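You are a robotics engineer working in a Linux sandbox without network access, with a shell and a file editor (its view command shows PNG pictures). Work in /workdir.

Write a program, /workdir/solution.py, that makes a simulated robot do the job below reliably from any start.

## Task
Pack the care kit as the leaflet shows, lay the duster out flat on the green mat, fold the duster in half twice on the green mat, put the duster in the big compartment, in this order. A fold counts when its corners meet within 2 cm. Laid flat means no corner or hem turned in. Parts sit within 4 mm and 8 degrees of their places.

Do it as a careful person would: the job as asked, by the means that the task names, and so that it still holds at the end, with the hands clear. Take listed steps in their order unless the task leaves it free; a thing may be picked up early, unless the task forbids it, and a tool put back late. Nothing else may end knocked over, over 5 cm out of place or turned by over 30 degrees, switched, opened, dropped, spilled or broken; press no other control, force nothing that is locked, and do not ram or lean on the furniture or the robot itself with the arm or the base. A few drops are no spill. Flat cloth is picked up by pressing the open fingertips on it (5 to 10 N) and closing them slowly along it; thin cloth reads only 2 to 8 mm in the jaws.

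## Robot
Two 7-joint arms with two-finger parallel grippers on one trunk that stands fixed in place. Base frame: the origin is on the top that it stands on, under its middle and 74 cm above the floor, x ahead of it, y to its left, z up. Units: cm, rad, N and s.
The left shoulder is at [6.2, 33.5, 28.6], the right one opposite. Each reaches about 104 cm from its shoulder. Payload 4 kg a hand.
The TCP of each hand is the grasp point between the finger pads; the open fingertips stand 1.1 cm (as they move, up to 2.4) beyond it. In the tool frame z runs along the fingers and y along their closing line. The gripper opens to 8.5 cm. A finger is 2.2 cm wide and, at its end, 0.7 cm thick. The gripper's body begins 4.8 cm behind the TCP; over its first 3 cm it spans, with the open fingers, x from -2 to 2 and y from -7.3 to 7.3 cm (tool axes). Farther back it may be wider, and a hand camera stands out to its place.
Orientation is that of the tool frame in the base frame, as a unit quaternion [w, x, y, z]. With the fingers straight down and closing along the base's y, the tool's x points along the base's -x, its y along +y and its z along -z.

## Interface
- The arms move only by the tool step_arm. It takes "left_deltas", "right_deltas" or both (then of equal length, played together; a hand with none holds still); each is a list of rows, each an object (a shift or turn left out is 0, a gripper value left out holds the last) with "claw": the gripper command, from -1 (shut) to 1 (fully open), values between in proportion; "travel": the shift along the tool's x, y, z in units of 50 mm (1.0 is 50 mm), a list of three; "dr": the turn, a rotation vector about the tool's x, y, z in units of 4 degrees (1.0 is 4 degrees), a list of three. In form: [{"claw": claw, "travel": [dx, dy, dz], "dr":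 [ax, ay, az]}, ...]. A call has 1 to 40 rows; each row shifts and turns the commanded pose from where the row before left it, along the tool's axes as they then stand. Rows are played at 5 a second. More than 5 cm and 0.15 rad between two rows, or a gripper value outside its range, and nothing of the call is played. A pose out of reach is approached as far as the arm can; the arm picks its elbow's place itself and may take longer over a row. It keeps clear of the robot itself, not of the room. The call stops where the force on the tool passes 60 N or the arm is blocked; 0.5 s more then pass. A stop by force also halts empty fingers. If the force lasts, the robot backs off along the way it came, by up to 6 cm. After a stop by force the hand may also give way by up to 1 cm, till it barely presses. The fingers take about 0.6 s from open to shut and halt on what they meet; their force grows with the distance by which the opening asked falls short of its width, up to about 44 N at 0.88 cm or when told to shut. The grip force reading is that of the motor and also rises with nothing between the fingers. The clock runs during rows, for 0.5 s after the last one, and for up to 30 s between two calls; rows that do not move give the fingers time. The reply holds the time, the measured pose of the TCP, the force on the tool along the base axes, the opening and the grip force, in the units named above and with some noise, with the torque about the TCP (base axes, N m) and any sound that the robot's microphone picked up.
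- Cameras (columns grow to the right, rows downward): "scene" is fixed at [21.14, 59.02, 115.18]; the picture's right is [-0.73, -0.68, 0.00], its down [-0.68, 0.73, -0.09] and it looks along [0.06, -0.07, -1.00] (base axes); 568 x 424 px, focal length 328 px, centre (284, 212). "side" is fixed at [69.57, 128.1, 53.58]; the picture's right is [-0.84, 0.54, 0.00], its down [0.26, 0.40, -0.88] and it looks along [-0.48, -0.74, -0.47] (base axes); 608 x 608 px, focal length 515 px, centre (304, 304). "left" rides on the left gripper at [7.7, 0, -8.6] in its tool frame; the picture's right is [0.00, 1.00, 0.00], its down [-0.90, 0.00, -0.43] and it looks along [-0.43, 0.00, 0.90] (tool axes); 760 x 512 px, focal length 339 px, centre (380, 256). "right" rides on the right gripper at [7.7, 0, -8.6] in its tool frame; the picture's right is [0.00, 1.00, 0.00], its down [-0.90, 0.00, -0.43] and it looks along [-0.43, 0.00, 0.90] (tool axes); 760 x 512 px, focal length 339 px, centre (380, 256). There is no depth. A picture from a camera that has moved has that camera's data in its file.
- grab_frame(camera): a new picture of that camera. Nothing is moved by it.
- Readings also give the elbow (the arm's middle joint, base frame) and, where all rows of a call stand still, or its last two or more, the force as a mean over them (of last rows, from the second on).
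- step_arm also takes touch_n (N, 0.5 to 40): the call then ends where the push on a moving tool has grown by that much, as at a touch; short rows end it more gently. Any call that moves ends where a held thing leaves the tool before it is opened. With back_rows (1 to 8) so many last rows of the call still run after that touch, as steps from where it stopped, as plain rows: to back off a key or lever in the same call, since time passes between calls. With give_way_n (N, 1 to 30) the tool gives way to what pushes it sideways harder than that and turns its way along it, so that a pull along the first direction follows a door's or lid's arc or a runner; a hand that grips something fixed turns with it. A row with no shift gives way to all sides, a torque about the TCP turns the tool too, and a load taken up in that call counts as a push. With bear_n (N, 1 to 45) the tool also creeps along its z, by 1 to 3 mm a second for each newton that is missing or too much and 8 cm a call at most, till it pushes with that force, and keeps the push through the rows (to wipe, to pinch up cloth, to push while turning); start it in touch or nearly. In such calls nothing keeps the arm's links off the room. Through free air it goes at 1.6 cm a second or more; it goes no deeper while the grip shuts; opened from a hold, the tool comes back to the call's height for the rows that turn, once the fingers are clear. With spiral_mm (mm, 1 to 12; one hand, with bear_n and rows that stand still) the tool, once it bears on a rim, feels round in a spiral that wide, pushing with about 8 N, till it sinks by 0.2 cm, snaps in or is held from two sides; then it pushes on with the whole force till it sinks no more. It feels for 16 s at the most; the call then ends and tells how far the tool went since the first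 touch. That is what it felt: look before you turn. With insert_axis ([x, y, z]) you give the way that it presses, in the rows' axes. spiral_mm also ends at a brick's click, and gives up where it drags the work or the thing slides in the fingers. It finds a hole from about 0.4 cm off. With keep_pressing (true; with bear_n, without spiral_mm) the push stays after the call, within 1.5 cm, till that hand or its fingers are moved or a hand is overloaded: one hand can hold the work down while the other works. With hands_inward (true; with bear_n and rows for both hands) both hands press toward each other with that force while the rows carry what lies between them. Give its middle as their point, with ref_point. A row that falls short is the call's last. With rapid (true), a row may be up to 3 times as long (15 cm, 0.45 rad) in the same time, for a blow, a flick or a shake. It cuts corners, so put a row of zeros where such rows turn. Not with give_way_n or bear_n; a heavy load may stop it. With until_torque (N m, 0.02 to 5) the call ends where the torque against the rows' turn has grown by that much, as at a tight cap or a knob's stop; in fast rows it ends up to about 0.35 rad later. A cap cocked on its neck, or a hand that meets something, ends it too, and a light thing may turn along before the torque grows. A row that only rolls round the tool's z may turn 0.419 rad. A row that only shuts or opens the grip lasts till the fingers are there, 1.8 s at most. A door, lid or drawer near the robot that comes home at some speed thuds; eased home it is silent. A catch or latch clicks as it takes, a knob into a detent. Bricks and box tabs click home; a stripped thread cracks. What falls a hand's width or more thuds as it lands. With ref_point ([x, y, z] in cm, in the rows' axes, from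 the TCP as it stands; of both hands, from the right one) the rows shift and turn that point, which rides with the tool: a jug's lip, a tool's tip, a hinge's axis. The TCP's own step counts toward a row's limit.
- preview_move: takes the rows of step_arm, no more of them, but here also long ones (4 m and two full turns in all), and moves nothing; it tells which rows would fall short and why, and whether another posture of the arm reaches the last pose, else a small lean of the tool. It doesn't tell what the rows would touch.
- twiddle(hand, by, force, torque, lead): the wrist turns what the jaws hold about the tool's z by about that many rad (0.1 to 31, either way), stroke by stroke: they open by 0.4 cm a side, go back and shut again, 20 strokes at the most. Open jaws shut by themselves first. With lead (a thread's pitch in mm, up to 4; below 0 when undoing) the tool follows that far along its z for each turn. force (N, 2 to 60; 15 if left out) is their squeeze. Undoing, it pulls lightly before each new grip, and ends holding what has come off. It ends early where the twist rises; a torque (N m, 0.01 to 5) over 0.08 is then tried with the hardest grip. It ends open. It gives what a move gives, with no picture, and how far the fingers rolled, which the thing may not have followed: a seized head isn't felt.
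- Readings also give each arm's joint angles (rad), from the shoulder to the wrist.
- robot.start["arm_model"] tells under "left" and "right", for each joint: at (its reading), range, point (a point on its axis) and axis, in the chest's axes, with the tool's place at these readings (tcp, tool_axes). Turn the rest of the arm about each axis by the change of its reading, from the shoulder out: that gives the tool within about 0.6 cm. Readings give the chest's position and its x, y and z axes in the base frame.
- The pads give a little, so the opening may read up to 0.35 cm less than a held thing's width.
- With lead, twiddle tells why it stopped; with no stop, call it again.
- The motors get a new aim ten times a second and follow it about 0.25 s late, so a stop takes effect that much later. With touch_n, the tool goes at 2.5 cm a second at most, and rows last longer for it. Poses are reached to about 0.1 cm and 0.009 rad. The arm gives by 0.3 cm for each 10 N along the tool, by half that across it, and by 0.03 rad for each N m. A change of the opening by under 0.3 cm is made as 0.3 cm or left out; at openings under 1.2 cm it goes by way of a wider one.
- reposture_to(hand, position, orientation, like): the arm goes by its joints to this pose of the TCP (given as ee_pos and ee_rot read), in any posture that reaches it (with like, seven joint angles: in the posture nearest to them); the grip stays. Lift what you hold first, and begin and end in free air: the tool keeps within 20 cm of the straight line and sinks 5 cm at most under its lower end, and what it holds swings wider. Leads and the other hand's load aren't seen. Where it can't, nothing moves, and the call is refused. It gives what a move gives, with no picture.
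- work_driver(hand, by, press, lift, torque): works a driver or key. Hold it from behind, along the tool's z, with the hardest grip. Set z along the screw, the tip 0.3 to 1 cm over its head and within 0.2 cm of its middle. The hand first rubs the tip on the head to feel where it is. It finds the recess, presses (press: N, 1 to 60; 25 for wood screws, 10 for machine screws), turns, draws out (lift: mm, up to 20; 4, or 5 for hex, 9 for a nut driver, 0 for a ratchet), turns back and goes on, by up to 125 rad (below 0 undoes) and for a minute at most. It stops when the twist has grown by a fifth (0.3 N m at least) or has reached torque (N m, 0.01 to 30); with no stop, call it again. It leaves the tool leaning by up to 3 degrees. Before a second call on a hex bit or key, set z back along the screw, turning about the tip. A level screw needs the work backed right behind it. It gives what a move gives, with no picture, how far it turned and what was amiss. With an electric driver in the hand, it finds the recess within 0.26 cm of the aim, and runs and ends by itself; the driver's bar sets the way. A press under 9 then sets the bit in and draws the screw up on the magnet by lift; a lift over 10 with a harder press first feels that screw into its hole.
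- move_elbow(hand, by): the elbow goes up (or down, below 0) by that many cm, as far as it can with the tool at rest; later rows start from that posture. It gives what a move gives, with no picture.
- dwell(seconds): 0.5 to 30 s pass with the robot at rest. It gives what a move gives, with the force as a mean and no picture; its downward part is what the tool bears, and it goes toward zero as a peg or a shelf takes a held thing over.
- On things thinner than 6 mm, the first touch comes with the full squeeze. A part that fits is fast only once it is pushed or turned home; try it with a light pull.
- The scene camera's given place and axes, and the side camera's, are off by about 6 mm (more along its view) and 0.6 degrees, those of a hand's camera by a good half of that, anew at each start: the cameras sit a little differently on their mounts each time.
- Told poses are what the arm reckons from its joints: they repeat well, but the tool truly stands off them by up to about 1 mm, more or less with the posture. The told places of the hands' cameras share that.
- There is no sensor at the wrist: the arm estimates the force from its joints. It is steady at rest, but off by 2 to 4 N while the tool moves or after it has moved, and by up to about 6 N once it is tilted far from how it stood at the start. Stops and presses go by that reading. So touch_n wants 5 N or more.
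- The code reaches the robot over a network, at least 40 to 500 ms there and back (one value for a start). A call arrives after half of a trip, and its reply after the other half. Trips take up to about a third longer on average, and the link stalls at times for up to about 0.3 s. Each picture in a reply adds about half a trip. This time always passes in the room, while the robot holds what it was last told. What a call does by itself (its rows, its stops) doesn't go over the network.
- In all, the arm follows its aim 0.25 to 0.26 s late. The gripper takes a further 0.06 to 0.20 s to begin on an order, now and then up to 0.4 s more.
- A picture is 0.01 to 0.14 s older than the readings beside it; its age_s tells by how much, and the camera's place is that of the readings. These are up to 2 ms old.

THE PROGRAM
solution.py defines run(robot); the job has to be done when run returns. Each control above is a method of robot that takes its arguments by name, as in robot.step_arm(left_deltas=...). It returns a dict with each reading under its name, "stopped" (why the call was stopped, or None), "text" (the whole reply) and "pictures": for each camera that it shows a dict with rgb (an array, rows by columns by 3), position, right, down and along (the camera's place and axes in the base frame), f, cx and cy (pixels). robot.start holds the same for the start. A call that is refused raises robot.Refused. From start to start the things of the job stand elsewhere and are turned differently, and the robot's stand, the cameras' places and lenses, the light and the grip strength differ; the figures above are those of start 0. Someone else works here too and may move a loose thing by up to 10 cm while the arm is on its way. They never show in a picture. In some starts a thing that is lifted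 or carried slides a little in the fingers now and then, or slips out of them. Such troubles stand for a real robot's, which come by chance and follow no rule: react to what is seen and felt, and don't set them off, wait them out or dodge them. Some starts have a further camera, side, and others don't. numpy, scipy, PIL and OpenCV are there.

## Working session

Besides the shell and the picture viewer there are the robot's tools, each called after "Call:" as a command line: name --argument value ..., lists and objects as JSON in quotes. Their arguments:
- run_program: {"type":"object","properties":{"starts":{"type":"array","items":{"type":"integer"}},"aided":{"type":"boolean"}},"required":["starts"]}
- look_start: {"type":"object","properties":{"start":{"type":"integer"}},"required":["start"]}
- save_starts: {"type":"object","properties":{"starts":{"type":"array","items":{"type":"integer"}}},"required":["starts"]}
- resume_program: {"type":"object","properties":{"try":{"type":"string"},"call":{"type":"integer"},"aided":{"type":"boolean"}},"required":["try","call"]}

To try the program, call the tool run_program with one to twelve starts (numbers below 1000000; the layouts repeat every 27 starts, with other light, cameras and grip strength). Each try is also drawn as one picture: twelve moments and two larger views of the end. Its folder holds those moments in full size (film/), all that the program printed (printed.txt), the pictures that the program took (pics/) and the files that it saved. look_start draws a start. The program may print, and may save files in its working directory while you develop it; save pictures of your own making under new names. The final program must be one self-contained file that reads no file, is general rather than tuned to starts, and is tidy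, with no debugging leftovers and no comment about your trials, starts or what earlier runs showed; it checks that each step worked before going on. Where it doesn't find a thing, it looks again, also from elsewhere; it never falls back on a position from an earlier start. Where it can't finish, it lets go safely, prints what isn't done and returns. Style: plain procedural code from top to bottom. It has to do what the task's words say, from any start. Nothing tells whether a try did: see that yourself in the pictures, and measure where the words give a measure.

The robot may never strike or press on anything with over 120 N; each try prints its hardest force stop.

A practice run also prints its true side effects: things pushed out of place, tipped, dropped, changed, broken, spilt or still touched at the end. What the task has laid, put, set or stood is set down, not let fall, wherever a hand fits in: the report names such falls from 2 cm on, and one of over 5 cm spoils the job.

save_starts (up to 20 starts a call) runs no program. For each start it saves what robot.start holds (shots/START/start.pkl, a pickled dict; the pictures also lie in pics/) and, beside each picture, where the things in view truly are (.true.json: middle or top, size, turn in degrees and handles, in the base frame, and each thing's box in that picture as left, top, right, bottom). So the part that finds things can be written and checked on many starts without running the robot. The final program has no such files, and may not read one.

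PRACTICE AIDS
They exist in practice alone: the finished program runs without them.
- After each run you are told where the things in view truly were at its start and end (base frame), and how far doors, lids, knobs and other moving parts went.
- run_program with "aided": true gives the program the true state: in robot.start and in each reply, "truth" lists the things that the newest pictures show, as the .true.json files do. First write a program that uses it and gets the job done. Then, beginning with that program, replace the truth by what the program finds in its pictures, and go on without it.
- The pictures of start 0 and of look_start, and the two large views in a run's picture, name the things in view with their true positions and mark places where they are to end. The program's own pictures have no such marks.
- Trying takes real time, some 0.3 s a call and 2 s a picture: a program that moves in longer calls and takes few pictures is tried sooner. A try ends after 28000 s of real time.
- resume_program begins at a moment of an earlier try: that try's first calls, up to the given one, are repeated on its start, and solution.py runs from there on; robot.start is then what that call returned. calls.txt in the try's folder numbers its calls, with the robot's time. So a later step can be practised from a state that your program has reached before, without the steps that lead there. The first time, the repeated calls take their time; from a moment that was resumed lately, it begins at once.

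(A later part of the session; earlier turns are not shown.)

View /tmp/m0.png

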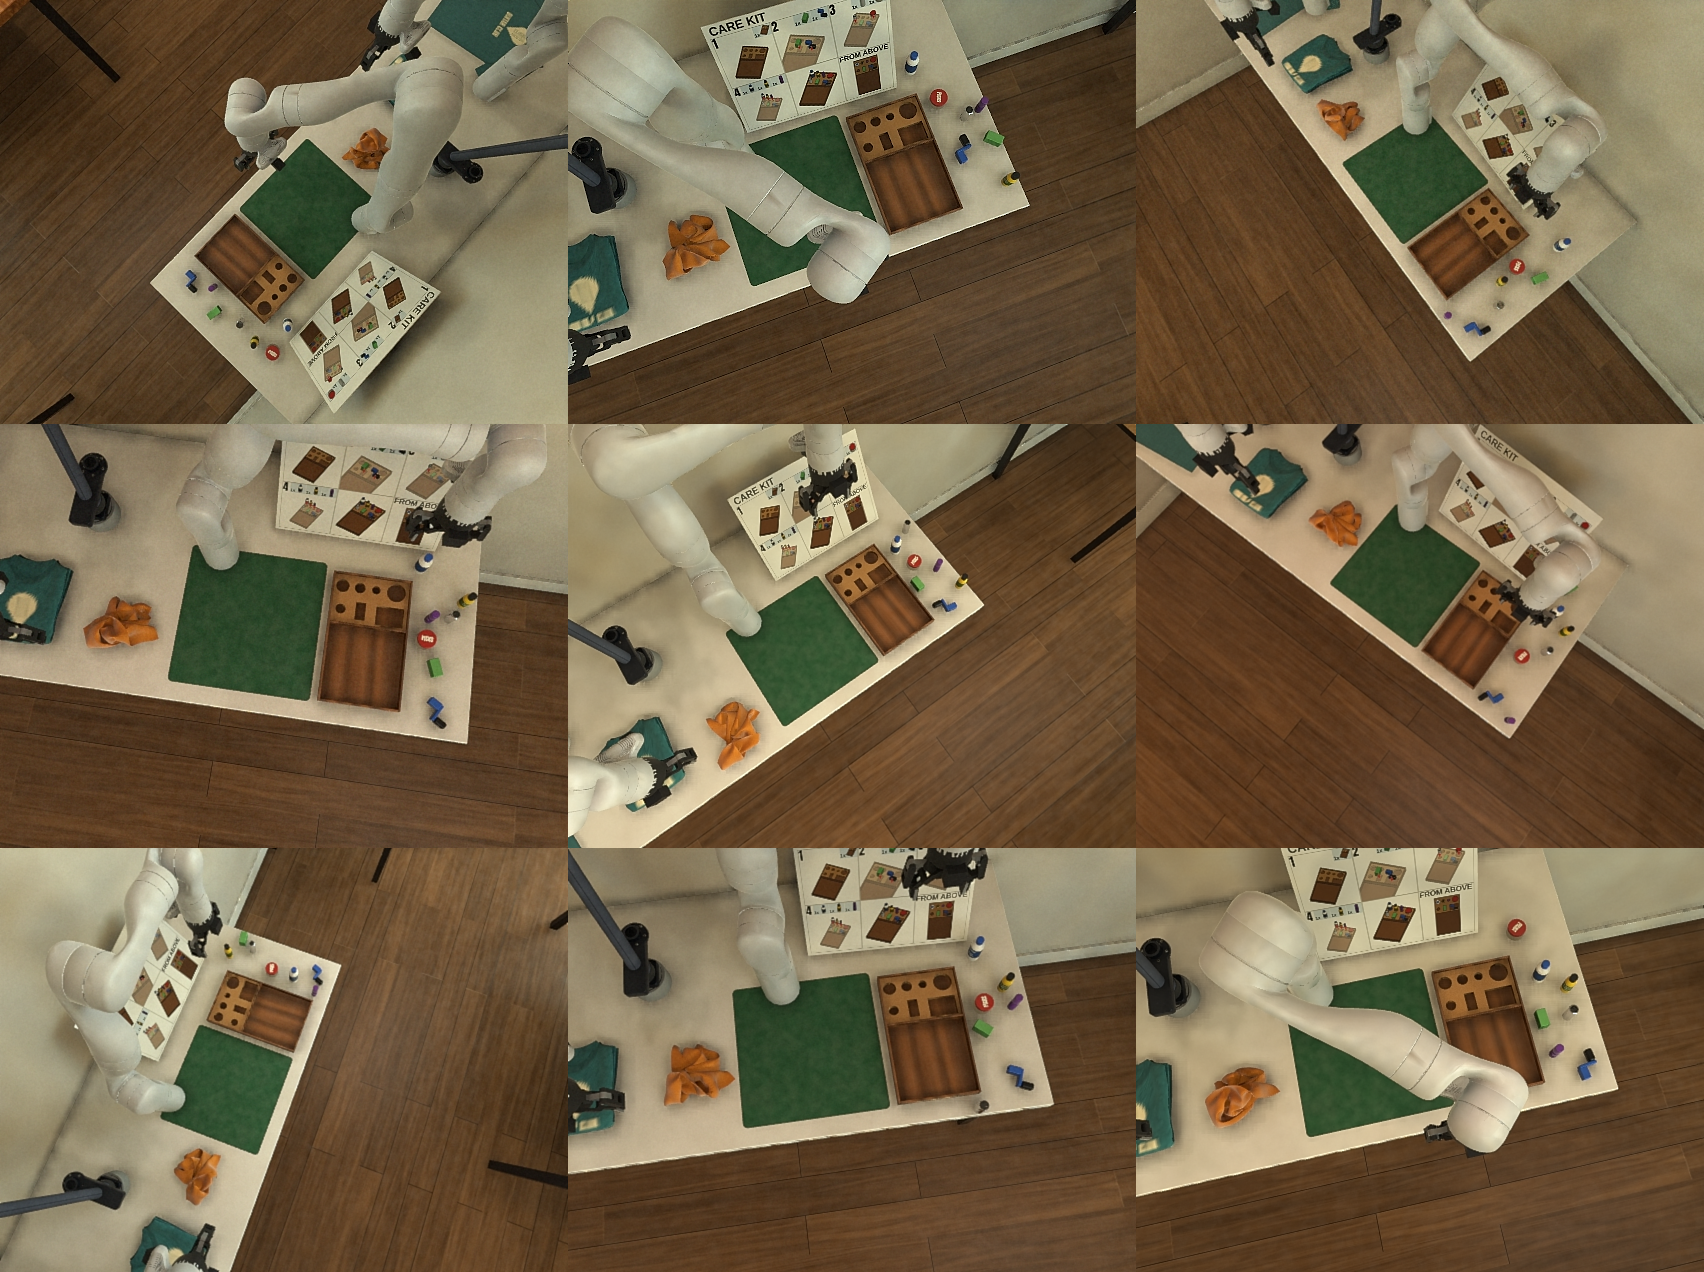

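View /tmp/m1.png

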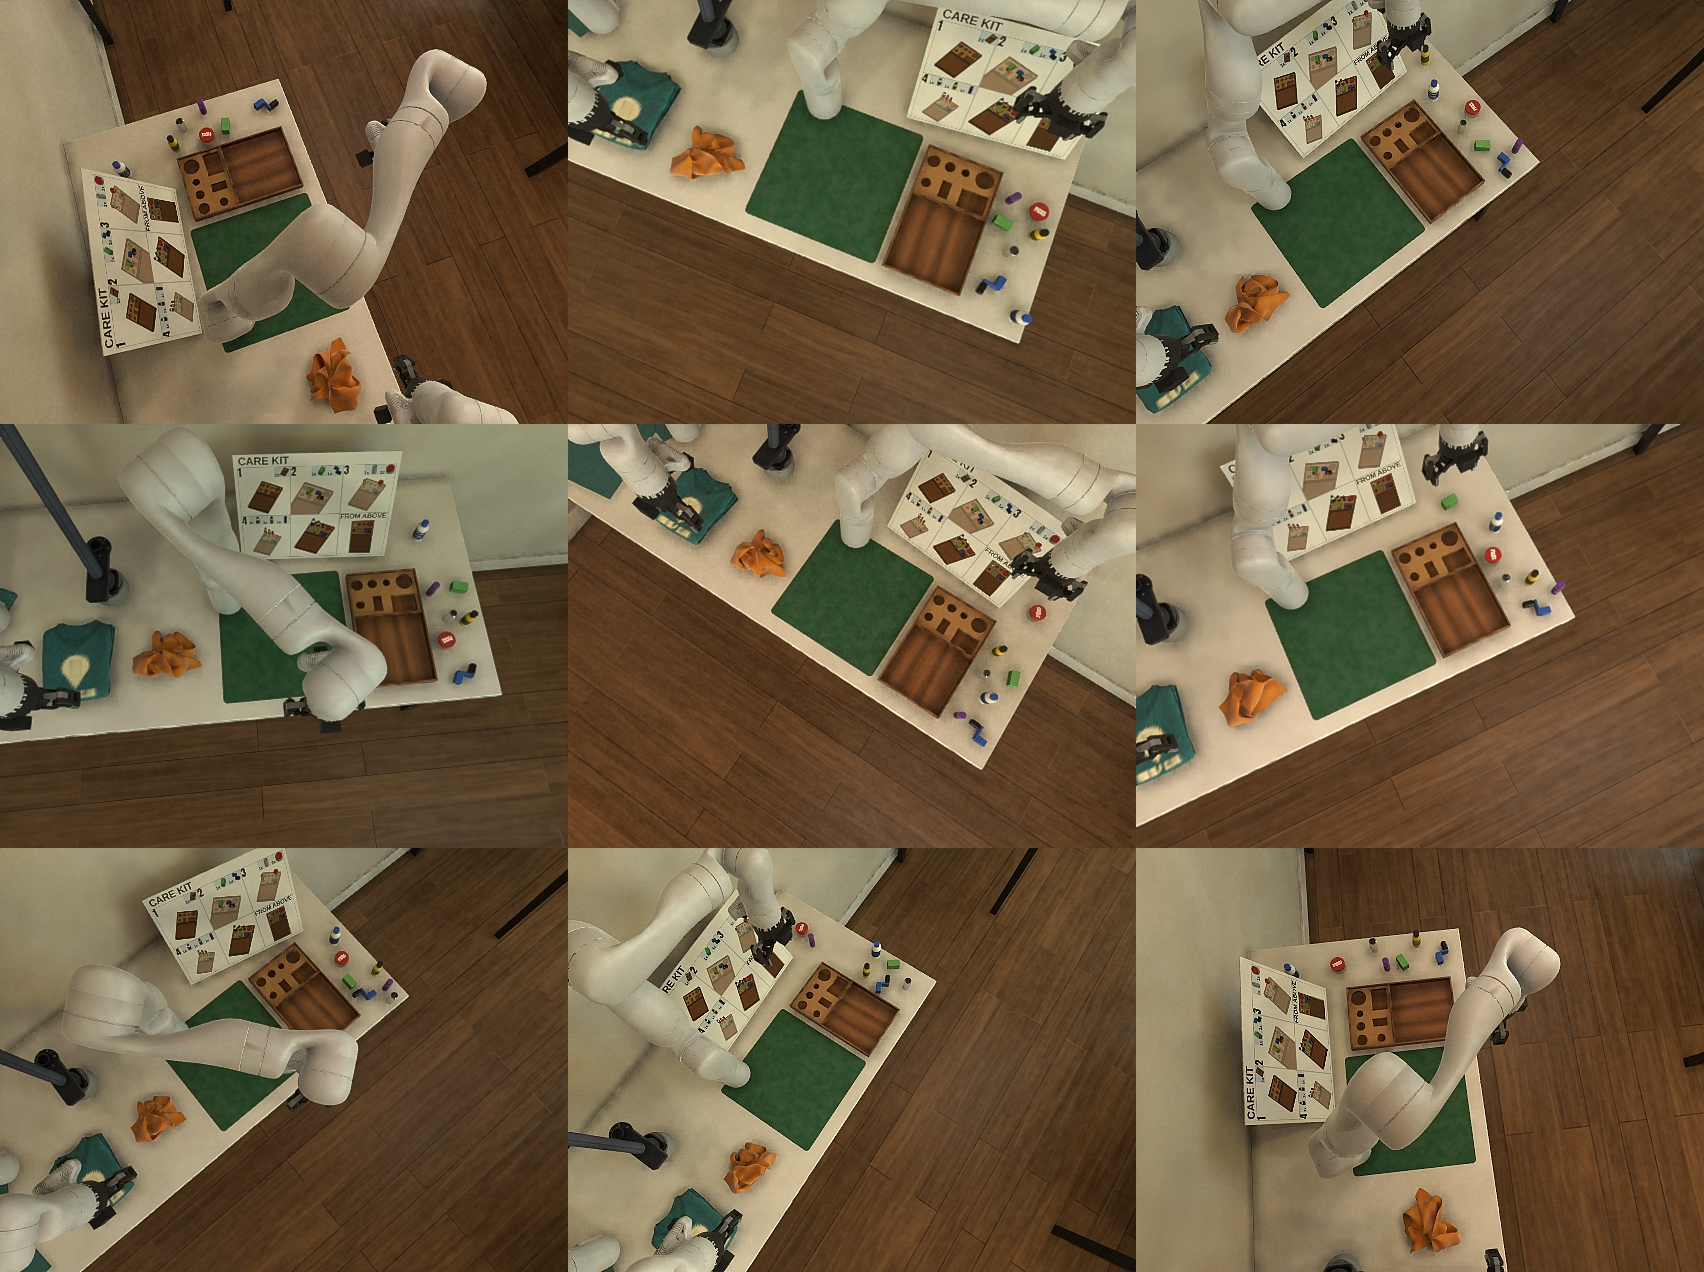

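View /tmp/m2.png

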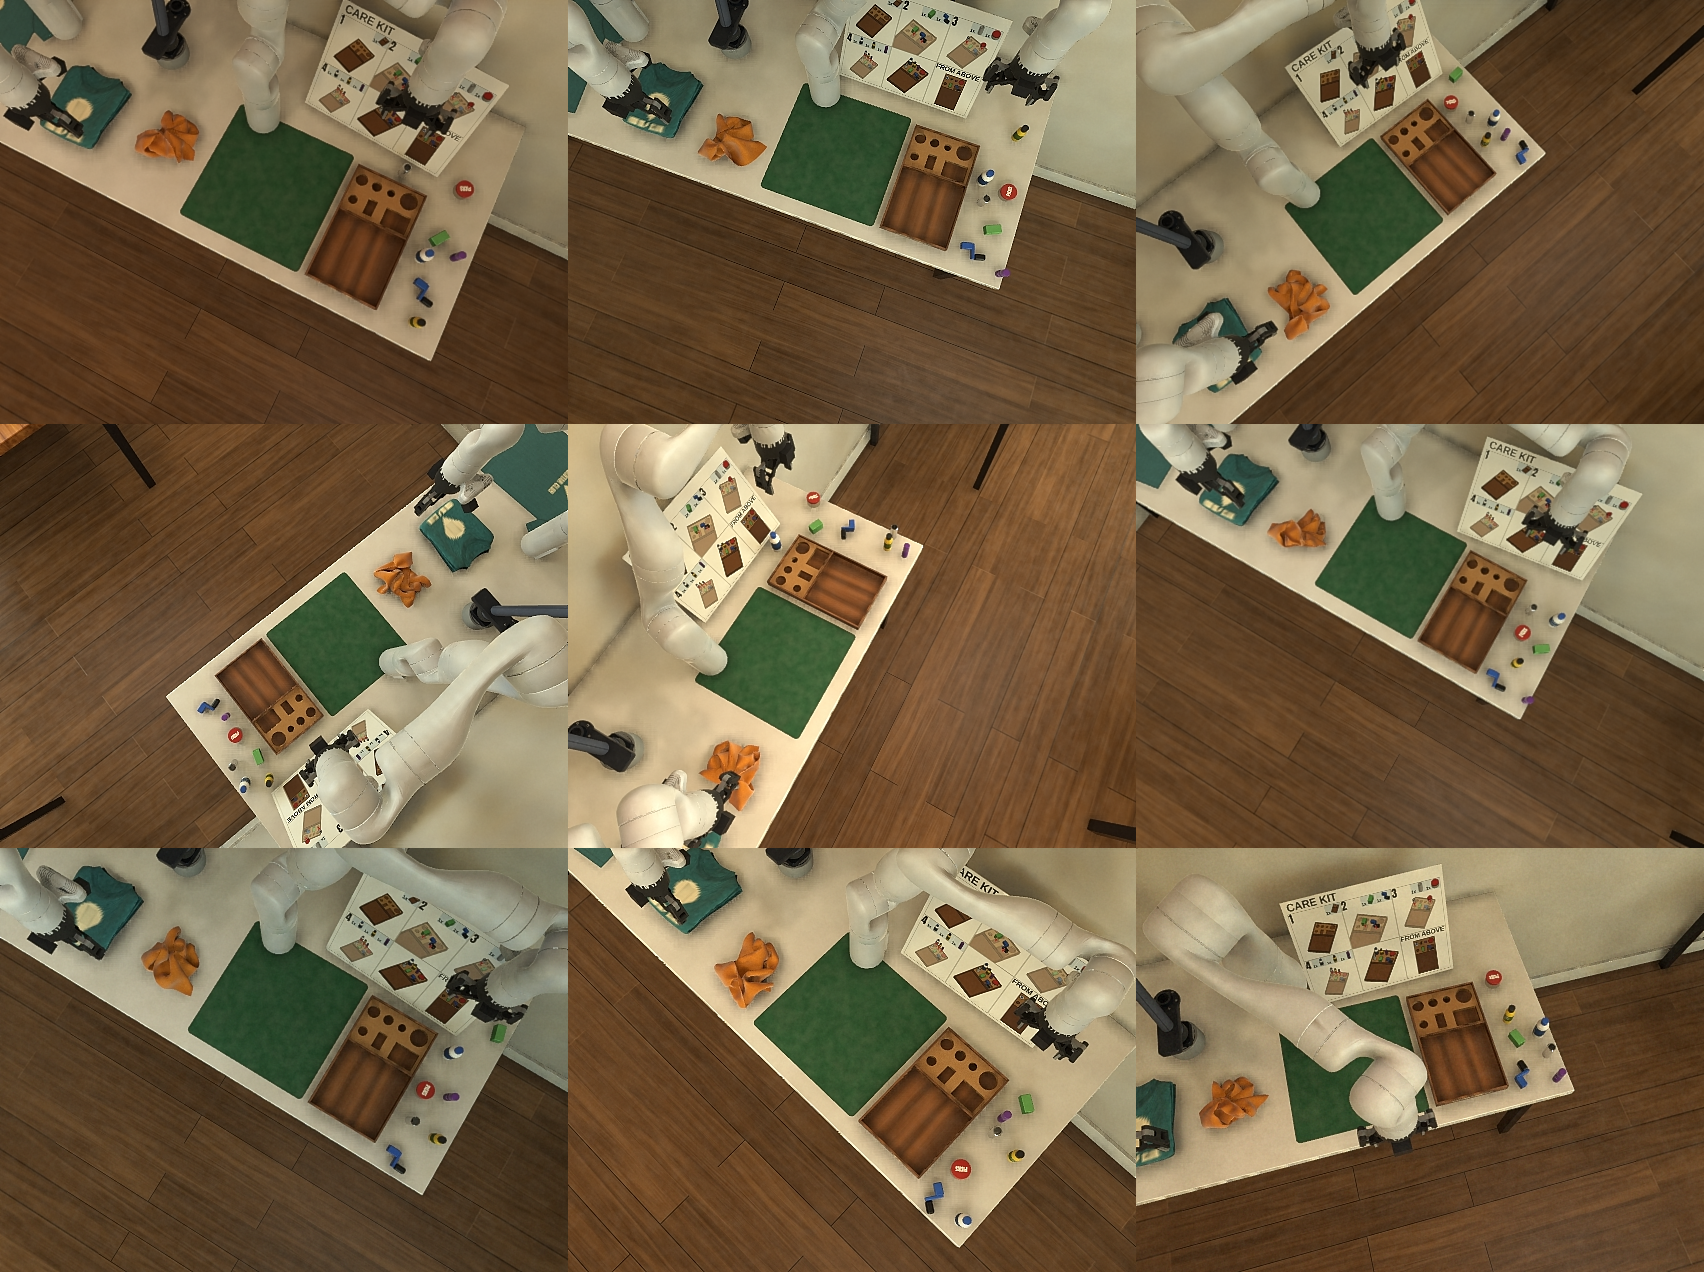

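```bash
cd /workdir; python3 -c "
import json,pickle,glob,os
for s in range(27):
    st=pickle.load(open(f'shots/{s}/start.pkl','rb'))
    th={}
    for f in glob.glob(f'shots/{s}/pics/*.true.json'):
        for t in json.load(open(f))['things']: th[t['name']]=t
    g=lambda n:(th[n].get('centre',th[n].get('top'))[:2] if n in th else None)
    print(s,len(st['pictures']),'L',[round(x) for x in st['left_ee_pos']],'mat',g('green mat'),'big',g('big compartment'),'leaf',g('leaflet'),th.get('leaflet',{}).get('yaw'),'dus',g('duster'), [n for n in th if th[n].get('tilt',0)>3], len(th))
print()
for s in range(27):
    th={}
    for f in glob.glob(f'shots/{s}/pics/*.true.json'):
        for t in json.load(open(f))['things']: th[t['name']]=t
    g=lambda n:(th[n].get('centre',th[n].get('top'))[:2] if n in th else None)
    print(s,*[g(n) for n in ['cleaner bottle','lemon oil bottle','string wax stick','steel slide','pick tin','fret eraser','string winder']])
"
```

```text
0 4 L [43, 45, 24] mat [22.7, 43.0] big [30.2, 72.5] leaf None None dus [21.5, 14.2] [] 12
1 4 L [40, 50, 30] mat [17.7, 43.0] big [25.2, 72.5] leaf None None dus [20.9, 14.8] [] 12
2 4 L [6, 80, 26] mat [17.7, 48.0] big [25.2, 77.5] leaf [-13.9, 59.7] 85.0 dus [26.6, 16.5] [] 13
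3 4 L [6, 80, 28] mat [22.7, 43.0] big [30.2, 72.5] leaf [-12.1, 67.0] 89.0 dus [29.1, 12.0] [] 13
4 4 L [6, 68, 35] mat [22.7, 43.0] big [30.2, 72.5] leaf [-10.3, 69.3] 89.0 dus [33.4, 13.4] [] 13
5 4 L [20, 78, 25] mat [22.7, 43.0] big [30.2, 72.5] leaf [-9.5, 60.1] 85.0 dus [22.7, 15.2] [] 13
6 4 L [7, 80, 26] mat [22.7, 43.0] big [30.2, 72.5] leaf [-12.8, 64.3] 89.0 dus [24.7, 13.6] [] 13
7 4 L [6, 68, 35] mat [22.7, 38.0] big [30.2, 67.5] leaf [-10.9, 62.1] 88.0 dus [26.1, 9.9] [] 13
8 4 L [48, 59, 25] mat [22.7, 43.0] big [30.2, 72.5] leaf None None dus [27.8, 12.0] [] 12
9 4 L [50, 52, 31] mat [17.7, 43.0] big [25.2, 72.5] leaf None None dus [25.0, 10.6] [] 11
10 4 L [7, 80, 31] mat [22.7, 43.0] big [30.2, 72.5] leaf [-9.9, 74.4] 96.0 dus [31.1, 11.2] [] 13
11 4 L [6, 80, 24] mat [22.7, 43.0] big [30.2, 72.5] leaf [-10.0, 65.5] 96.0 dus [28.5, 12.7] [] 13
12 4 L [43, 53, 30] mat [17.7, 48.0] big [25.2, 77.5] leaf None None dus [21.8, 16.0] [] 11
13 4 L [7, 80, 30] mat [22.7, 43.0] big [30.2, 72.5] leaf [-9.0, 61.6] 85.0 dus [28.6, 13.6] [] 13
14 4 L [6, 80, 27] mat [22.7, 43.0] big [30.2, 72.5] leaf [-12.9, 54.2] 91.0 dus [27.9, 13.4] [] 13
15 4 L [48, 52, 33] mat [22.7, 43.0] big [30.2, 72.5] leaf None None dus [24.1, 12.3] [] 11
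16 4 L [6, 68, 31] mat [22.7, 43.0] big [30.2, 72.5] leaf [-11.9, 57.4] 93.0 dus [28.3, 11.7] [] 13
17 4 L [45, 60, 28] mat [22.7, 43.0] big [30.2, 72.5] leaf None None dus [24.8, 9.9] [] 12
18 4 L [6, 68, 31] mat [22.7, 43.0] big [30.2, 72.5] leaf [-11.0, 63.1] 85.0 dus [23.4, 13.4] [] 13
19 4 L [6, 80, 31] mat [22.7, 43.0] big [30.2, 72.5] leaf [-10.7, 55.4] 89.0 dus [30.5, 11.9] [] 13
20 4 L [6, 68, 32] mat [22.7, 43.0] big [30.2, 72.5] leaf [-7.7, 72.2] 88.0 dus [31.3, 12.3] [] 13
21 4 L [6, 68, 35] mat [22.7, 43.0] big [30.2, 72.5] leaf [-10.5, 70.4] 91.0 dus [26.4, 12.1] [] 13
22 4 L [6, 80, 31] mat [22.7, 43.0] big [30.2, 72.5] leaf [-11.7, 63.3] 88.0 dus [29.6, 10.5] [] 13
23 4 L [6, 80, 26] mat [22.7, 43.0] big [30.2, 72.5] leaf [-9.0, 75.3] 97.0 dus [28.7, 13.3] [] 13
24 4 L [7, 80, 28] mat [22.7, 43.0] big [30.2, 72.5] leaf [-6.1, 66.9] 86.0 dus [26.6, 12.1] [] 13
25 4 L [7, 80, 31] mat [22.7, 43.0] big [30.2, 72.5] leaf [-11.5, 59.6] 95.0 dus [31.0, 14.8] [] 13
26 4 L [46, 51, 29] mat [17.7, 43.0] big [25.2, 72.5] leaf None None dus [21.1, 10.7] [] 11

0 [1.6, 77.1] [5.7, 88.6] [28.0, 85.3] [13.3, 87.4] [-1.1, 87.2] [22.0, 91.4] [34.8, 89.4]
1 [-5.5, 83.9] [32.3, 96.5] [11.3, 97.1] [12.1, 92.8] [5.5, 87.5] [20.6, 97.4] [20.3, 88.8]
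2 [-3.2, 95.6] [18.8, 93.0] [37.8, 91.0] [24.1, 97.7] [12.0, 92.4] [8.5, 99.2] [32.9, 99.2]
3 [2.7, 84.4] [10.5, 96.0] [16.0, 87.8] [15.1, 92.9] [21.5, 87.2] [28.2, 90.1] [39.1, 91.7]
4 [12.6, 87.4] [35.0, 97.3] [26.2, 94.6] [8.6, 95.1] [20.3, 89.6] [27.1, 85.8] [38.0, 88.4]
5 [5.5, 88.9] [8.4, 94.9] [41.3, 96.2] [17.0, 93.7] [22.9, 88.5] [-4.8, 88.5] [38.9, 88.1]
6 [30.4, 88.5] [5.2, 88.8] [39.6, 85.6] [12.6, 93.7] [22.1, 88.5] [7.9, 96.2] [38.5, 92.6]
7 [3.8, 83.5] [13.9, 89.2] [19.3, 90.3] [43.8, 76.6] [18.0, 82.9] [24.4, 81.5] [38.0, 88.0]
8 [13.5, 88.6] [17.9, 94.6] [33.6, 86.8] [25.0, 93.0] [0.4, 86.2] [24.7, 86.3] [37.9, 93.8]
9 [-13.5, 83.5] [2.8, 86.8] [14.2, 96.0] [6.6, 92.3] [12.9, 86.9] [19.2, 88.5] [33.4, 91.6]
10 [39.5, 96.8] [19.2, 94.9] [12.9, 86.5] [25.5, 90.2] [13.5, 93.7] [19.2, 86.5] [34.9, 88.8]
11 [9.3, 88.3] [-2.1, 94.1] [38.0, 96.3] [23.3, 87.9] [20.3, 94.6] [31.2, 89.2] [40.0, 90.5]
12 [-8.9, 90.9] [19.1, 99.0] [9.5, 90.9] [17.8, 94.3] [24.3, 92.1] [8.9, 99.3] [33.8, 95.7]
13 [27.9, 90.8] [14.9, 86.9] [36.3, 86.7] [22.7, 86.6] [-1.5, 91.1] [19.0, 94.7] [37.4, 93.5]
14 [12.9, 91.8] [31.1, 93.3] [36.5, 98.3] [28.5, 86.4] [20.5, 87.2] [0.6, 83.8] [38.6, 91.2]
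15 [14.9, 93.3] [32.1, 96.5] [38.3, 95.4] [42.4, 93.7] [21.6, 90.6] [29.2, 87.5] [35.4, 88.4]
16 [21.3, 96.2] [22.7, 87.8] [-0.2, 86.9] [37.2, 91.6] [-6.4, 89.3] [29.0, 96.1] [29.8, 87.8]
17 [-9.0, 88.7] [30.8, 95.7] [20.5, 88.3] [17.0, 95.5] [5.2, 90.5] [25.6, 89.4] [38.5, 91.4]
18 [22.6, 87.5] [38.5, 92.3] [18.9, 95.3] [3.6, 74.3] [1.2, 90.6] [16.2, 89.7] [30.8, 91.6]
19 [16.6, 86.4] [-0.1, 92.2] [41.1, 98.5] [23.0, 88.0] [18.0, 94.1] [29.9, 93.1] [37.7, 89.7]
20 [26.5, 93.3] [30.0, 86.9] [32.7, 92.8] [21.0, 88.4] [13.1, 87.3] [6.4, 95.3] [40.0, 93.8]
21 [6.6, 95.7] [2.9, 88.9] [27.2, 87.5] [13.6, 95.1] [20.6, 89.0] [10.5, 87.5] [33.5, 90.1]
22 [2.7, 75.5] [34.9, 93.1] [41.3, 93.3] [34.6, 98.1] [4.2, 97.2] [10.3, 88.2] [20.3, 92.5]
23 [14.5, 95.4] [31.7, 91.1] [39.8, 98.6] [15.1, 87.6] [22.6, 88.6] [24.1, 95.7] [38.9, 88.5]
24 [10.0, 87.7] [31.1, 95.2] [20.1, 93.0] [30.4, 87.7] [21.8, 86.8] [-1.2, 96.1] [40.9, 89.5]
25 [40.3, 96.0] [20.6, 95.3] [15.3, 87.3] [19.6, 88.2] [31.8, 88.1] [8.6, 89.3] [41.0, 88.1]
26 [21.8, 96.0] [15.5, 89.0] [36.0, 96.1] [28.4, 96.1] [2.6, 88.8] [22.2, 89.3] [32.4, 87.3]
```

```bash
mkdir -p /workdir/src /workdir/dev; cd /workdir; cat > src/kin.py <<'EOF'
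import numpy as np
from scipy.spatial.transform import Rotation

def rot(v):
    return Rotation.from_rotvec(np.asarray(v, float)).as_matrix()

def rotvec(R):
    return Rotation.from_matrix(R).as_rotvec()

def axis_turn(a, t):
    K = np.array([[0, -a[2], a[1]], [a[2], 0, -a[0]], [-a[1], a[0], 0]])
    return np.eye(3) + np.sin(t) * K + (1 - np.cos(t)) * K @ K

def load_model(start, hand):
    m = start["arm_model"][hand]
    c = np.array(start["chest position"])
    ax = np.array(m["axis"], float)
    return dict(at=np.array(m["at"]), range=np.array(m["range"]), point=np.array(m["point"]) + c,
                axis=ax / np.linalg.norm(ax, axis=1)[:, None], tcp=np.array(m["tcp"]) + c, R=np.array(m["tool_axes"]).T)

def fk(m, q):
    R, t = np.eye(3), np.zeros(3)
    pts, axes = [], []
    for i in range(7):
        pts.append(R @ m["point"][i] + t)
        axes.append(R @ m["axis"][i])
        A = axis_turn(m["axis"][i], q[i] - m["at"][i])
        t = t + R @ (m["point"][i] - A @ m["point"][i])
        R = R @ A
    return R @ m["tcp"] + t, R @ m["R"], np.array(pts), np.array(axes)

def ik(m, p, R, q0, iters=80, margin=0.03):
    q = np.array(q0, float)
    lo, hi = m["range"][:, 0] + margin, m["range"][:, 1] - margin
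    for _ in range(iters):
        pc, Rc, pts, axes = fk(m, q)
        e = np.r_[(p - pc) / 30, rotvec(R @ Rc.T)]
        if np.linalg.norm(e) < 2e-4: break
        J = np.vstack([np.cross(axes, pc - pts).T / 30, axes.T])
        free = np.ones(7)
        for _ in range(3):
            Jf = J * free
            dq = Jf.T @ np.linalg.solve(Jf @ Jf.T + 1e-3 * np.eye(6), e)
            bad = ((q <= lo) & (dq < 0)) | ((q >= hi) & (dq > 0))
            if not bad.any(): break
            free[bad] = 0
        q = np.clip(q + dq * min(1, 0.4 / (np.abs(dq).max() + 1e-9)), lo, hi)
    return q, np.linalg.norm(e)
EOF
python3 -c "
import sys; sys.path.insert(0,'src')
from kin import *
import pickle
np.set_printoptions(precision=2,suppress=True,linewidth=150)
s0=pickle.load(open('shots/0/start.pkl','rb'))
m=load_model(s0,'left')
print(fk(m,np.zeros(7)))
mr=load_model(s0,'right')
print(fk(mr,np.zeros(7)))
for s in range(27):
    st=pickle.load(open(f'shots/{s}/start.pkl','rb'))
    p,R,_,_=fk(m,st['left_joint angles'])
    print(s,np.array(st['left_joint angles']),p-st['left_ee_pos'],st['left_ee_rot'],np.array(st['right_joint angles']))
"

```

```text
(array([  5.99,  32.86, 133.04]), array([[-1., -0., -0.],
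       [ 0., -1., -0.],
       [-0., -0.,  1.]]), array([[  6.01,  32.99,  15.75],
       [  6.01,  33.53,  28.58],
       [  6.01,  34.17,  49.62],
       [  6.  ,  33.53,  70.66],
       [  6.  ,  32.89,  91.5 ],
       [  5.99,  32.87, 102.09],
       [  5.99,  32.85, 118.84]]), array([[ 0.,  0., -1.],
       [ 0.,  1.,  0.],
       [-0., -0.,  1.],
       [-0.,  1.,  0.],
       [ 0., -0.,  1.],
       [ 0.,  1.,  0.],
       [-0., -0.,  1.]]))
(array([  6.  , -32.88, 133.04]), array([[-1.,  0., -0.],
       [-0., -1., -0.],
       [-0., -0.,  1.]]), array([[  6.01, -33.01,  15.75],
       [  6.01, -33.55,  28.58],
       [  6.  , -34.18,  49.62],
       [  6.  , -33.55,  70.65],
       [  6.  , -32.91,  91.5 ],
       [  6.  , -32.88, 102.09],
       [  6.  , -32.87, 118.83]]), array([[ 0.,  0.,  1.],
       [ 0.,  1.,  0.],
       [ 0., -0., -1.],
       [-0.,  1., -0.],
       [ 0., -0., -1.],
       [-0.,  1., -0.],
       [ 0.,  0., -1.]]))
0 [ 0.35  0.34  0.89  1.78 -0.28  1.16 -2.51] [-0.03 -0.04  0.02] [0.001, 0.0, 1.0, 0.0] [ 0.84  0.43 -0.01  1.4   0.01  1.31  2.29]
1 [ 0.05  0.2   0.62  1.68 -0.12  1.3  -2.54] [-0.02 -0.   -0.03] [0.0, 0.0, 1.0, 0.0] [ 0.8   0.4  -0.03  1.48  0.01  1.26  2.31]
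2 [-1.41  0.42  0.23  1.47 -0.1   1.26 -1.49] [0.05 0.03 0.08] [0.0, 0.0, 1.0, 0.0] [ 0.86  0.42  0.01  1.35 -0.    1.36  2.29]
3 [-1.39  0.41  0.26  1.44 -0.11  1.31 -1.48] [-0.   -0.03 -0.02] [-0.001, 0.0, 1.0, 0.0] [ 0.84  0.42  0.    1.46 -0.    1.26  2.31]
4 [-1.45  0.08  0.13  1.63 -0.01  1.43 -1.56] [-0.02 -0.02  0.02] [0.0, 0.001, 1.0, 0.0] [ 0.85  0.46 -0.01  1.42  0.01  1.27  2.27]
5 [-1.09  0.43  0.26  1.5  -0.11  1.23 -1.77] [ 0.07 -0.   -0.02] [0.0, 0.0, 1.0, 0.0] [0.87 0.43 0.   1.23 0.   1.49 2.27]
6 [-1.4   0.42  0.24  1.46 -0.1   1.26 -1.49] [0.02 0.02 0.04] [0.0, 0.0, 1.0, 0.001] [0.89 0.45 0.   1.15 0.   1.54 2.25]
7 [-1.42  0.08  0.17  1.64 -0.01  1.42 -1.55] [-0.   -0.04 -0.  ] [0.0, 0.001, 1.0, -0.001] [ 0.77  0.38 -0.05  1.46  0.02  1.31  2.32]
8 [-0.18  0.52  0.61  1.43 -0.3   1.29 -2.33] [0.03 0.03 0.07] [0.0, 0.0, 1.0, 0.0] [ 0.83  0.38  0.    1.34 -0.    1.42  2.32]
9 [-0.    0.45  0.65  1.36 -0.27  1.43 -2.5 ] [-0.03  0.09  0.01] [0.0, 0.0, 1.0, 0.0] [ 0.88  0.53 -0.04  1.42  0.02  1.19  2.22]
10 [-1.26  0.41  0.47  1.37 -0.18  1.4  -1.41] [-0.07 -0.04 -0.01] [0.0, 0.0, 1.0, 0.0] [ 0.9   0.46  0.02  1.3  -0.01  1.37  2.26]
11 [-1.37  0.44  0.29  1.51 -0.13  1.21 -1.46] [-0.02 -0.02  0.02] [0.0, 0.0, 1.0, 0.0] [ 0.9   0.46  0.01  1.25 -0.    1.44  2.25]
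12 [-0.06  0.29  0.59  1.57 -0.17  1.33 -2.47] [-0.   -0.03  0.06] [0.0, 0.0, 1.0, 0.0] [ 0.83  0.39  0.01  1.33 -0.    1.43  2.31]
13 [-1.27  0.41  0.45  1.39 -0.18  1.38 -1.42] [ 0.04 -0.04  0.03] [0.0, 0.0, 1.0, 0.0] [ 0.92  0.46  0.04  1.23 -0.02  1.45  2.26]
14 [-1.34  0.42  0.33  1.46 -0.14  1.28 -1.45] [-0.    0.03  0.09] [0.0, 0.0, 1.0, 0.001] [ 0.86  0.39  0.04  1.3  -0.02  1.46  2.32]
15 [-0.01  0.41  0.65  1.35 -0.25  1.47 -2.49] [ 0.03 -0.01 -0.  ] [-0.001, 0.0, 1.0, 0.0] [ 0.9   0.43  0.07  1.33 -0.03  1.39  2.31]
16 [-1.5   0.1   0.07  1.74 -0.01  1.31 -1.56] [ 0.02 -0.02  0.02] [0.0, 0.0, 1.0, 0.0] [ 0.83  0.41 -0.01  1.45  0.    1.28  2.31]
17 [-0.35  0.44  0.39  1.42 -0.17  1.32 -2.39] [-0.03  0.01  0.01] [0.0, 0.0, 1.0, 0.0] [ 0.86  0.44  0.01  1.44 -0.01  1.26  2.3 ]
18 [-1.5   0.1   0.07  1.73 -0.01  1.31 -1.56] [ 0.01 -0.01  0.  ] [0.0, 0.0, 1.0, 0.0] [ 0.84  0.41 -0.01  1.41  0.    1.32  2.3 ]
19 [-1.44  0.39  0.19  1.36 -0.07  1.39 -1.51] [0.02 0.04 0.01] [0.0, 0.0, 1.0, 0.001] [ 0.83  0.42 -0.02  1.45  0.01  1.27  2.3 ]
20 [-1.49  0.09  0.09  1.71 -0.01  1.34 -1.56] [0.   0.02 0.02] [0.0, 0.0, 1.0, 0.0] [ 0.91  0.48  0.01  1.29 -0.    1.37  2.24]
21 [-1.42  0.08  0.16  1.64 -0.01  1.42 -1.56] [0.02 0.01 0.05] [0.0, 0.0, 1.0, 0.0] [ 0.84  0.43  0.01  1.48 -0.    1.24  2.31]
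22 [-1.33  0.4   0.36  1.37 -0.14  1.4  -1.45] [-0.01 -0.01  0.01] [0.0, 0.0, 1.0, 0.0] [ 0.92  0.5   0.04  1.38 -0.02  1.26  2.26]
23 [-1.4   0.42  0.26  1.47 -0.11  1.26 -1.48] [-0.1  -0.03  0.02] [0.0, -0.001, 1.0, 0.0] [ 0.93  0.48  0.04  1.21 -0.02  1.45  2.24]
24 [-1.39  0.41  0.26  1.43 -0.11  1.31 -1.48] [-0.03 -0.05  0.01] [0.0, 0.0, 1.0, 0.0] [ 0.89  0.45  0.02  1.34 -0.01  1.35  2.28]
25 [-1.26  0.41  0.47  1.36 -0.18  1.41 -1.42] [-0.09  0.   -0.02] [-0.001, 0.002, 1.0, 0.0] [0.81 0.41 0.   1.54 0.   1.19 2.33]
26 [ 0.07  0.37  0.71  1.55 -0.25  1.32 -2.47] [-0.02 -0.02  0.01] [0.0, 0.001, 1.0, 0.0] [ 0.87  0.42  0.01  1.28 -0.    1.44  2.28]
```

```bash
cd /workdir; python3 -c "
import cv2,numpy as np
im=cv2.imread('shots/12/pics/000_scene.png'); 
a=cv2.imread('shots/1/pics/000_scene.png')[0:140,120:350]
b=cv2.imread('shots/26/pics/000_scene.png')[10:150,120:350]
cv2.imwrite('/tmp/a.png',np.vstack([cv2.resize(x,None,fx=5,fy=5,interpolation=cv2.INTER_CUBIC) for x in (a,b)]))
"
```

```text
(no output)
```

View /tmp/a.png

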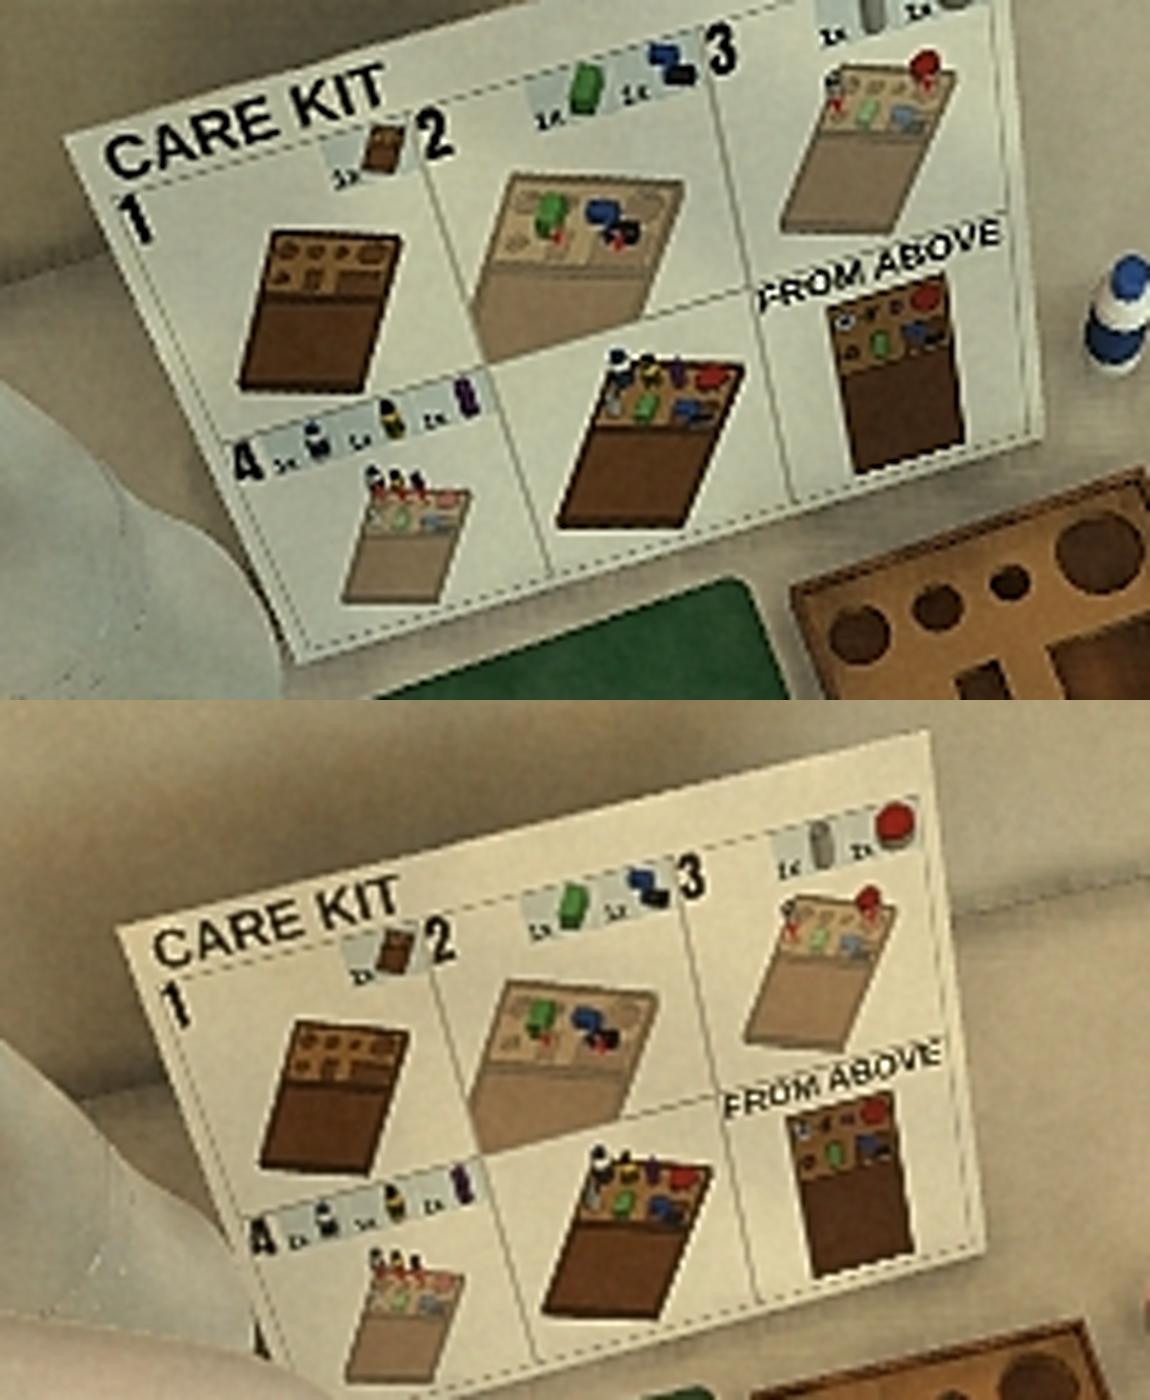

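```bash
cd /workdir; cat > src/move0.py <<'EOF'

DOWN = np.diag([-1.0, 1.0, -1.0])
S = {}

def down(yaw, lean=(0, 0)):
    return rot([-lean[1] * -1, -lean[0], 0]) @ rot([0, 0, yaw]) @ DOWN

def pose(hand):
    r = S["r"]
    w, x, y, z = r[hand + "_ee_rot"]
    return np.array(r[hand + "_ee_pos"]), Rotation.from_quat([x, y, z, w]).as_matrix()

def rows_to(p0, R0, p1, R1, step, claw=None, n=None):
    w = rotvec(R0.T @ R1)
    n = n or max(1, int(np.ceil(max(np.linalg.norm(p1 - p0) / step, np.linalg.norm(w) / 0.14))))
    rows = []
    for i in range(n):
        Ri = R0 @ rot(w * i / n)
        row = {"travel": list(map(float, Ri.T @ (p1 - p0) / n / 5)), "dr": list(map(float, w / n / np.radians(4)))}
        if claw is not None: row["claw"] = claw
        rows.append(row)
    return rows

def go(hand, p, R, step=4.5, claw=None, **kw):
    p0, R0 = pose(hand)
    rows = rows_to(p0, R0, np.array(p, float), R, step, claw)
    for i in range(0, len(rows), 40):
        S["r"] = S["robot"].step_arm(**{hand + "_deltas": rows[i:i + 40]}, **kw)
    p1, R1 = pose(hand)
    print("go", hand, np.round(p, 2), "err", np.round(p1 - p, 2), np.round(rotvec(R1 @ R.T), 3), "q", S["r"][hand + "_joint angles"], S["r"]["stopped"], "t", S["r"]["clock"], "F", S["r"][hand + "_contact_force"], "open", S["r"][hand + "_opening"], list(S["r"].get("pictures", {})))
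    return S["r"]

def snap(cam):
    r = S["robot"].grab_frame(camera=cam)
    return r["pictures"][cam]
EOF
cat > dev/e1.py <<'EOF'

import time
def run(robot):
    S["robot"], S["r"] = robot, robot.start
    t=time.time()
    r = go("left", [30, 75, 25], down(0))
    print(r["text"], {k: v for k, v in r.items() if k not in ("text","pictures")})
    print(time.time()-t)
    r = robot.grab_frame(camera="left"); print(r.keys(), r["text"])
    go("left", [12, 72, 15], down(0))
    snap("left")
    go("left", [20, 88, 20], down(0))
    snap("left")
    go("left", [15, 72, 25], down(-1.57))
    snap("left")
    go("left", [12, 66, 22], down(-3.14))
    go("left", [5, 66, 18], down(-3.14, (-0.5, 0)))
    snap("left")
    go("left", [-3, 77, 10], down(-3.14, (-0.5, 0)))
    snap("left")
    go("left", [15, 72, 25], down(-3.14))
    go("left", [15, 72, 10], down(-3.14))
    snap("left")
    go("left", [12, 88, 14], down(-3.14))
    snap("left")
    go("left", [32, 88, 14], down(-3.14))
    snap("left")
    go("right", [20, 13, 20], down(0))
    snap("right")
    snap("scene")
    print(time.time()-t)
EOF
cat src/kin.py src/move0.py dev/e1.py > solution.py
python3 -c "
from solution import *
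print(down(0,(-0.5,0))[:,2], down(0,(0,0.5))[:,2])"
```

```text
[-0.47942554  0.         -0.87758256] [ 0.          0.47942554 -0.87758256]
```

Call:
run_program --starts '[0]' --aided true

```text
start 0: the program ran to its end; ended at 30 s after 23 calls; force stops 0; side effects: none; picture: runs/003_start0/film.png
truly, at the start (base frame, cm): string wax stick middle [28.0, 85.3, 3.2], turned -8.0 degrees; cleaner bottle middle [1.6, 77.1, 4.3], turned 76.0 degrees; lemon oil bottle middle [5.7, 88.6, 3.8], turned -151.0 degrees; pick tin middle [-1.1, 87.2, 1.5], turned -167.0 degrees; steel slide middle [13.3, 87.4, 2.8], turned 107.0 degrees; fret eraser middle [22.0, 91.4, 1.4], turned -10.0 degrees; string winder middle [34.8, 89.4, 1.1], turned -178.0 degrees; duster middle [21.5, 14.2, 2.2], its own corners [[13.5, 9.9, 0.7], [17.9, 16.8, 0.1], [26.8, 22.1, 0.1], [19.4, 5.5, 0.1]], 19% lying open; green mat top [22.7, 43.0, 0.2], turned 90.0 degrees; big compartment top [30.2, 72.5, 0.6], turned 90.0 degrees; folded teal t-shirt middle [25.0, -12.5, 3.1], turned 91.0 degrees; folded teal t-shirt middle [24.7, -12.9, 1.0], turned 89.0 degrees; care case middle [23.7, 72.5, 1.3], turned 90.0 degrees
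truly, at the end (base frame, cm): string wax stick middle [28.0, 85.3, 3.2], turned -8.0 degrees; cleaner bottle middle [1.6, 77.1, 4.3], turned 76.0 degrees; lemon oil bottle middle [5.7, 88.6, 3.8], turned -151.0 degrees; pick tin middle [-1.1, 87.2, 1.5], turned -167.0 degrees; steel slide middle [13.3, 87.4, 2.8], turned 107.0 degrees; fret eraser middle [22.0, 91.4, 1.4], turned -10.0 degrees; string winder middle [34.8, 89.4, 1.1], turned -178.0 degrees; duster middle [21.5, 14.2, 2.2], its own corners [[13.5, 9.9, 0.7], [17.9, 16.8, 0.1], [26.8, 22.1, 0.1], [19.4, 5.5, 0.1]], 19% lying open; green mat top [22.7, 43.0, 0.2], turned 90.0 degrees; big compartment top [30.2, 72.5, 0.6], turned 90.0 degrees; care case middle [23.7, 72.5, 1.3], turned 90.0 degrees; folded teal t-shirt middle [25.0, -12.5, 3.1], turned 91.0 degrees; folded teal t-shirt middle [24.7, -12.9, 1.0], turned 89.0 degrees
 5.5, 0.1]], 'lies_open': 0.19}, {'name': 'green mat', 'top': [22.7, 43.0, 0.2], 'size': [35.6, 36.0], 'yaw': 90.0}, {'name': 'big compartment', 'top': [30.2, 72.5, 0.6], 'size': [19.0, 19.0], 'yaw': 90.0}, {'name': 'care case', 'centre': [23.7, 72.5, 1.3], 'size': [20.0, 33.0, 2.6], 'yaw': 90.0, 'tilt': 0, 'foot_top_z': [0.0, 2.6]}, {'name': 'folded teal t-shirt', 'centre': [25.0, -12.5, 3.1], 'size': [18.9, 22.9, 2.1], 'yaw': 91.0, 'tilt': 0, 'foot_top_z': [1.8, 4.3]}, {'name': 'folded teal t-shirt', 'centre': [24.7, -12.9, 1.0], 'size': [18.9, 22.9, 2.1], 'yaw': 89.0, 'tilt': 0, 'foot_top_z': [-0.2, 2.2]}]}
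2.854468584060669
dict_keys(['stopped', 'text', 'taken', 'truth', 'pictures']) taken
go left [12 72 15] err [-0.04  0.08  0.05] [ 0.002 -0.002  0.   ] q [-0.817, 0.497, 0.853, 1.937, -0.473, 0.918, -1.234] None t 5.5 F [-1.1, -0.7, -1.6] open 8.52 []
go left [20 88 20] err [-0.04 -0.05 -0.02] [0.    0.002 0.   ] q [-0.934, 0.78, 0.798, 1.222, -0.539, 1.349, -1.447] None t 8.1 F [-0.6, 0.5, -4.6] open 8.52 []
go left [15 72 25] err [ 0.01 -0.06  0.08] [ 0.001 -0.004 -0.002] q [-0.956, 0.286, 0.508, 1.742, -0.154, 1.152, -0.059] None t 11.3 F [-0.1, 1.0, -0.4] open 8.52 []
go left [12 66 22] err [ 0.01  0.11 -0.01] [-0.002 -0.     0.   ] q [-1.161, 0.173, 0.274, 1.977, -0.056, 1.0, 1.461] None t 14.6 F [-0.4, 1.6, -1.2] open 8.52 []
go left [ 5 66 18] err [ 0.02 -0.02  0.03] [-0.003  0.003 -0.001] q [-0.909, 0.354, 0.344, 2.051, 0.433, 0.976, 0.958] None t 16.1 F [0.1, 1.7, -0.9] open 8.52 []
go left [-3 77 10] err [ 0.12 -0.03 -0.06] [0.    0.003 0.002] q [-1.194, 0.665, 0.36, 1.854, 0.424, 0.745, 1.155] None t 18.6 F [-0.3, 1.6, -0.2] open 8.52 []
go left [15 72 25] err [-0.17  0.03 -0.03] [ 0.    -0.002 -0.002] q [-1.271, 0.274, 0.106, 1.73, -0.035, 1.14, 1.389] None t 21.3 F [0.5, 0.9, -1.7] open 8.52 []
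go left [15 72 10] err [-0.05  0.01  0.01] [-0.002 -0.002 -0.002] q [-1.283, 0.501, 0.093, 1.962, -0.073, 0.682, 1.421] None t 22.9 F [-0.1, 0.2, 1.1] open 8.52 []
go left [12 88 14] err [-0.03 -0.03  0.02] [-0.002 -0.002 -0.002] q [-1.412, 0.721, 0.098, 1.356, -0.077, 1.07, 1.524] None t 24.7 F [0.4, 1.0, -0.2] open 8.52 []
go left [32 88 14] err [ 0.15  0.03 -0.05] [0.004 0.006 0.002] q [-1.079, 0.85, 0.103, 1.094, -0.075, 1.201, 1.171] None t 26.5 F [0.9, 0.2, -1.7] open 8.52 []
go right [20 13 20] err [0.11 0.02 0.03] [0. 0. 0.] q [1.223, 0.504, -0.072, 1.548, 0.038, 1.091, 1.836] None t 29.1 F [0.5, -3.5, -0.7] open 8.52 []
42.380762815475464
```

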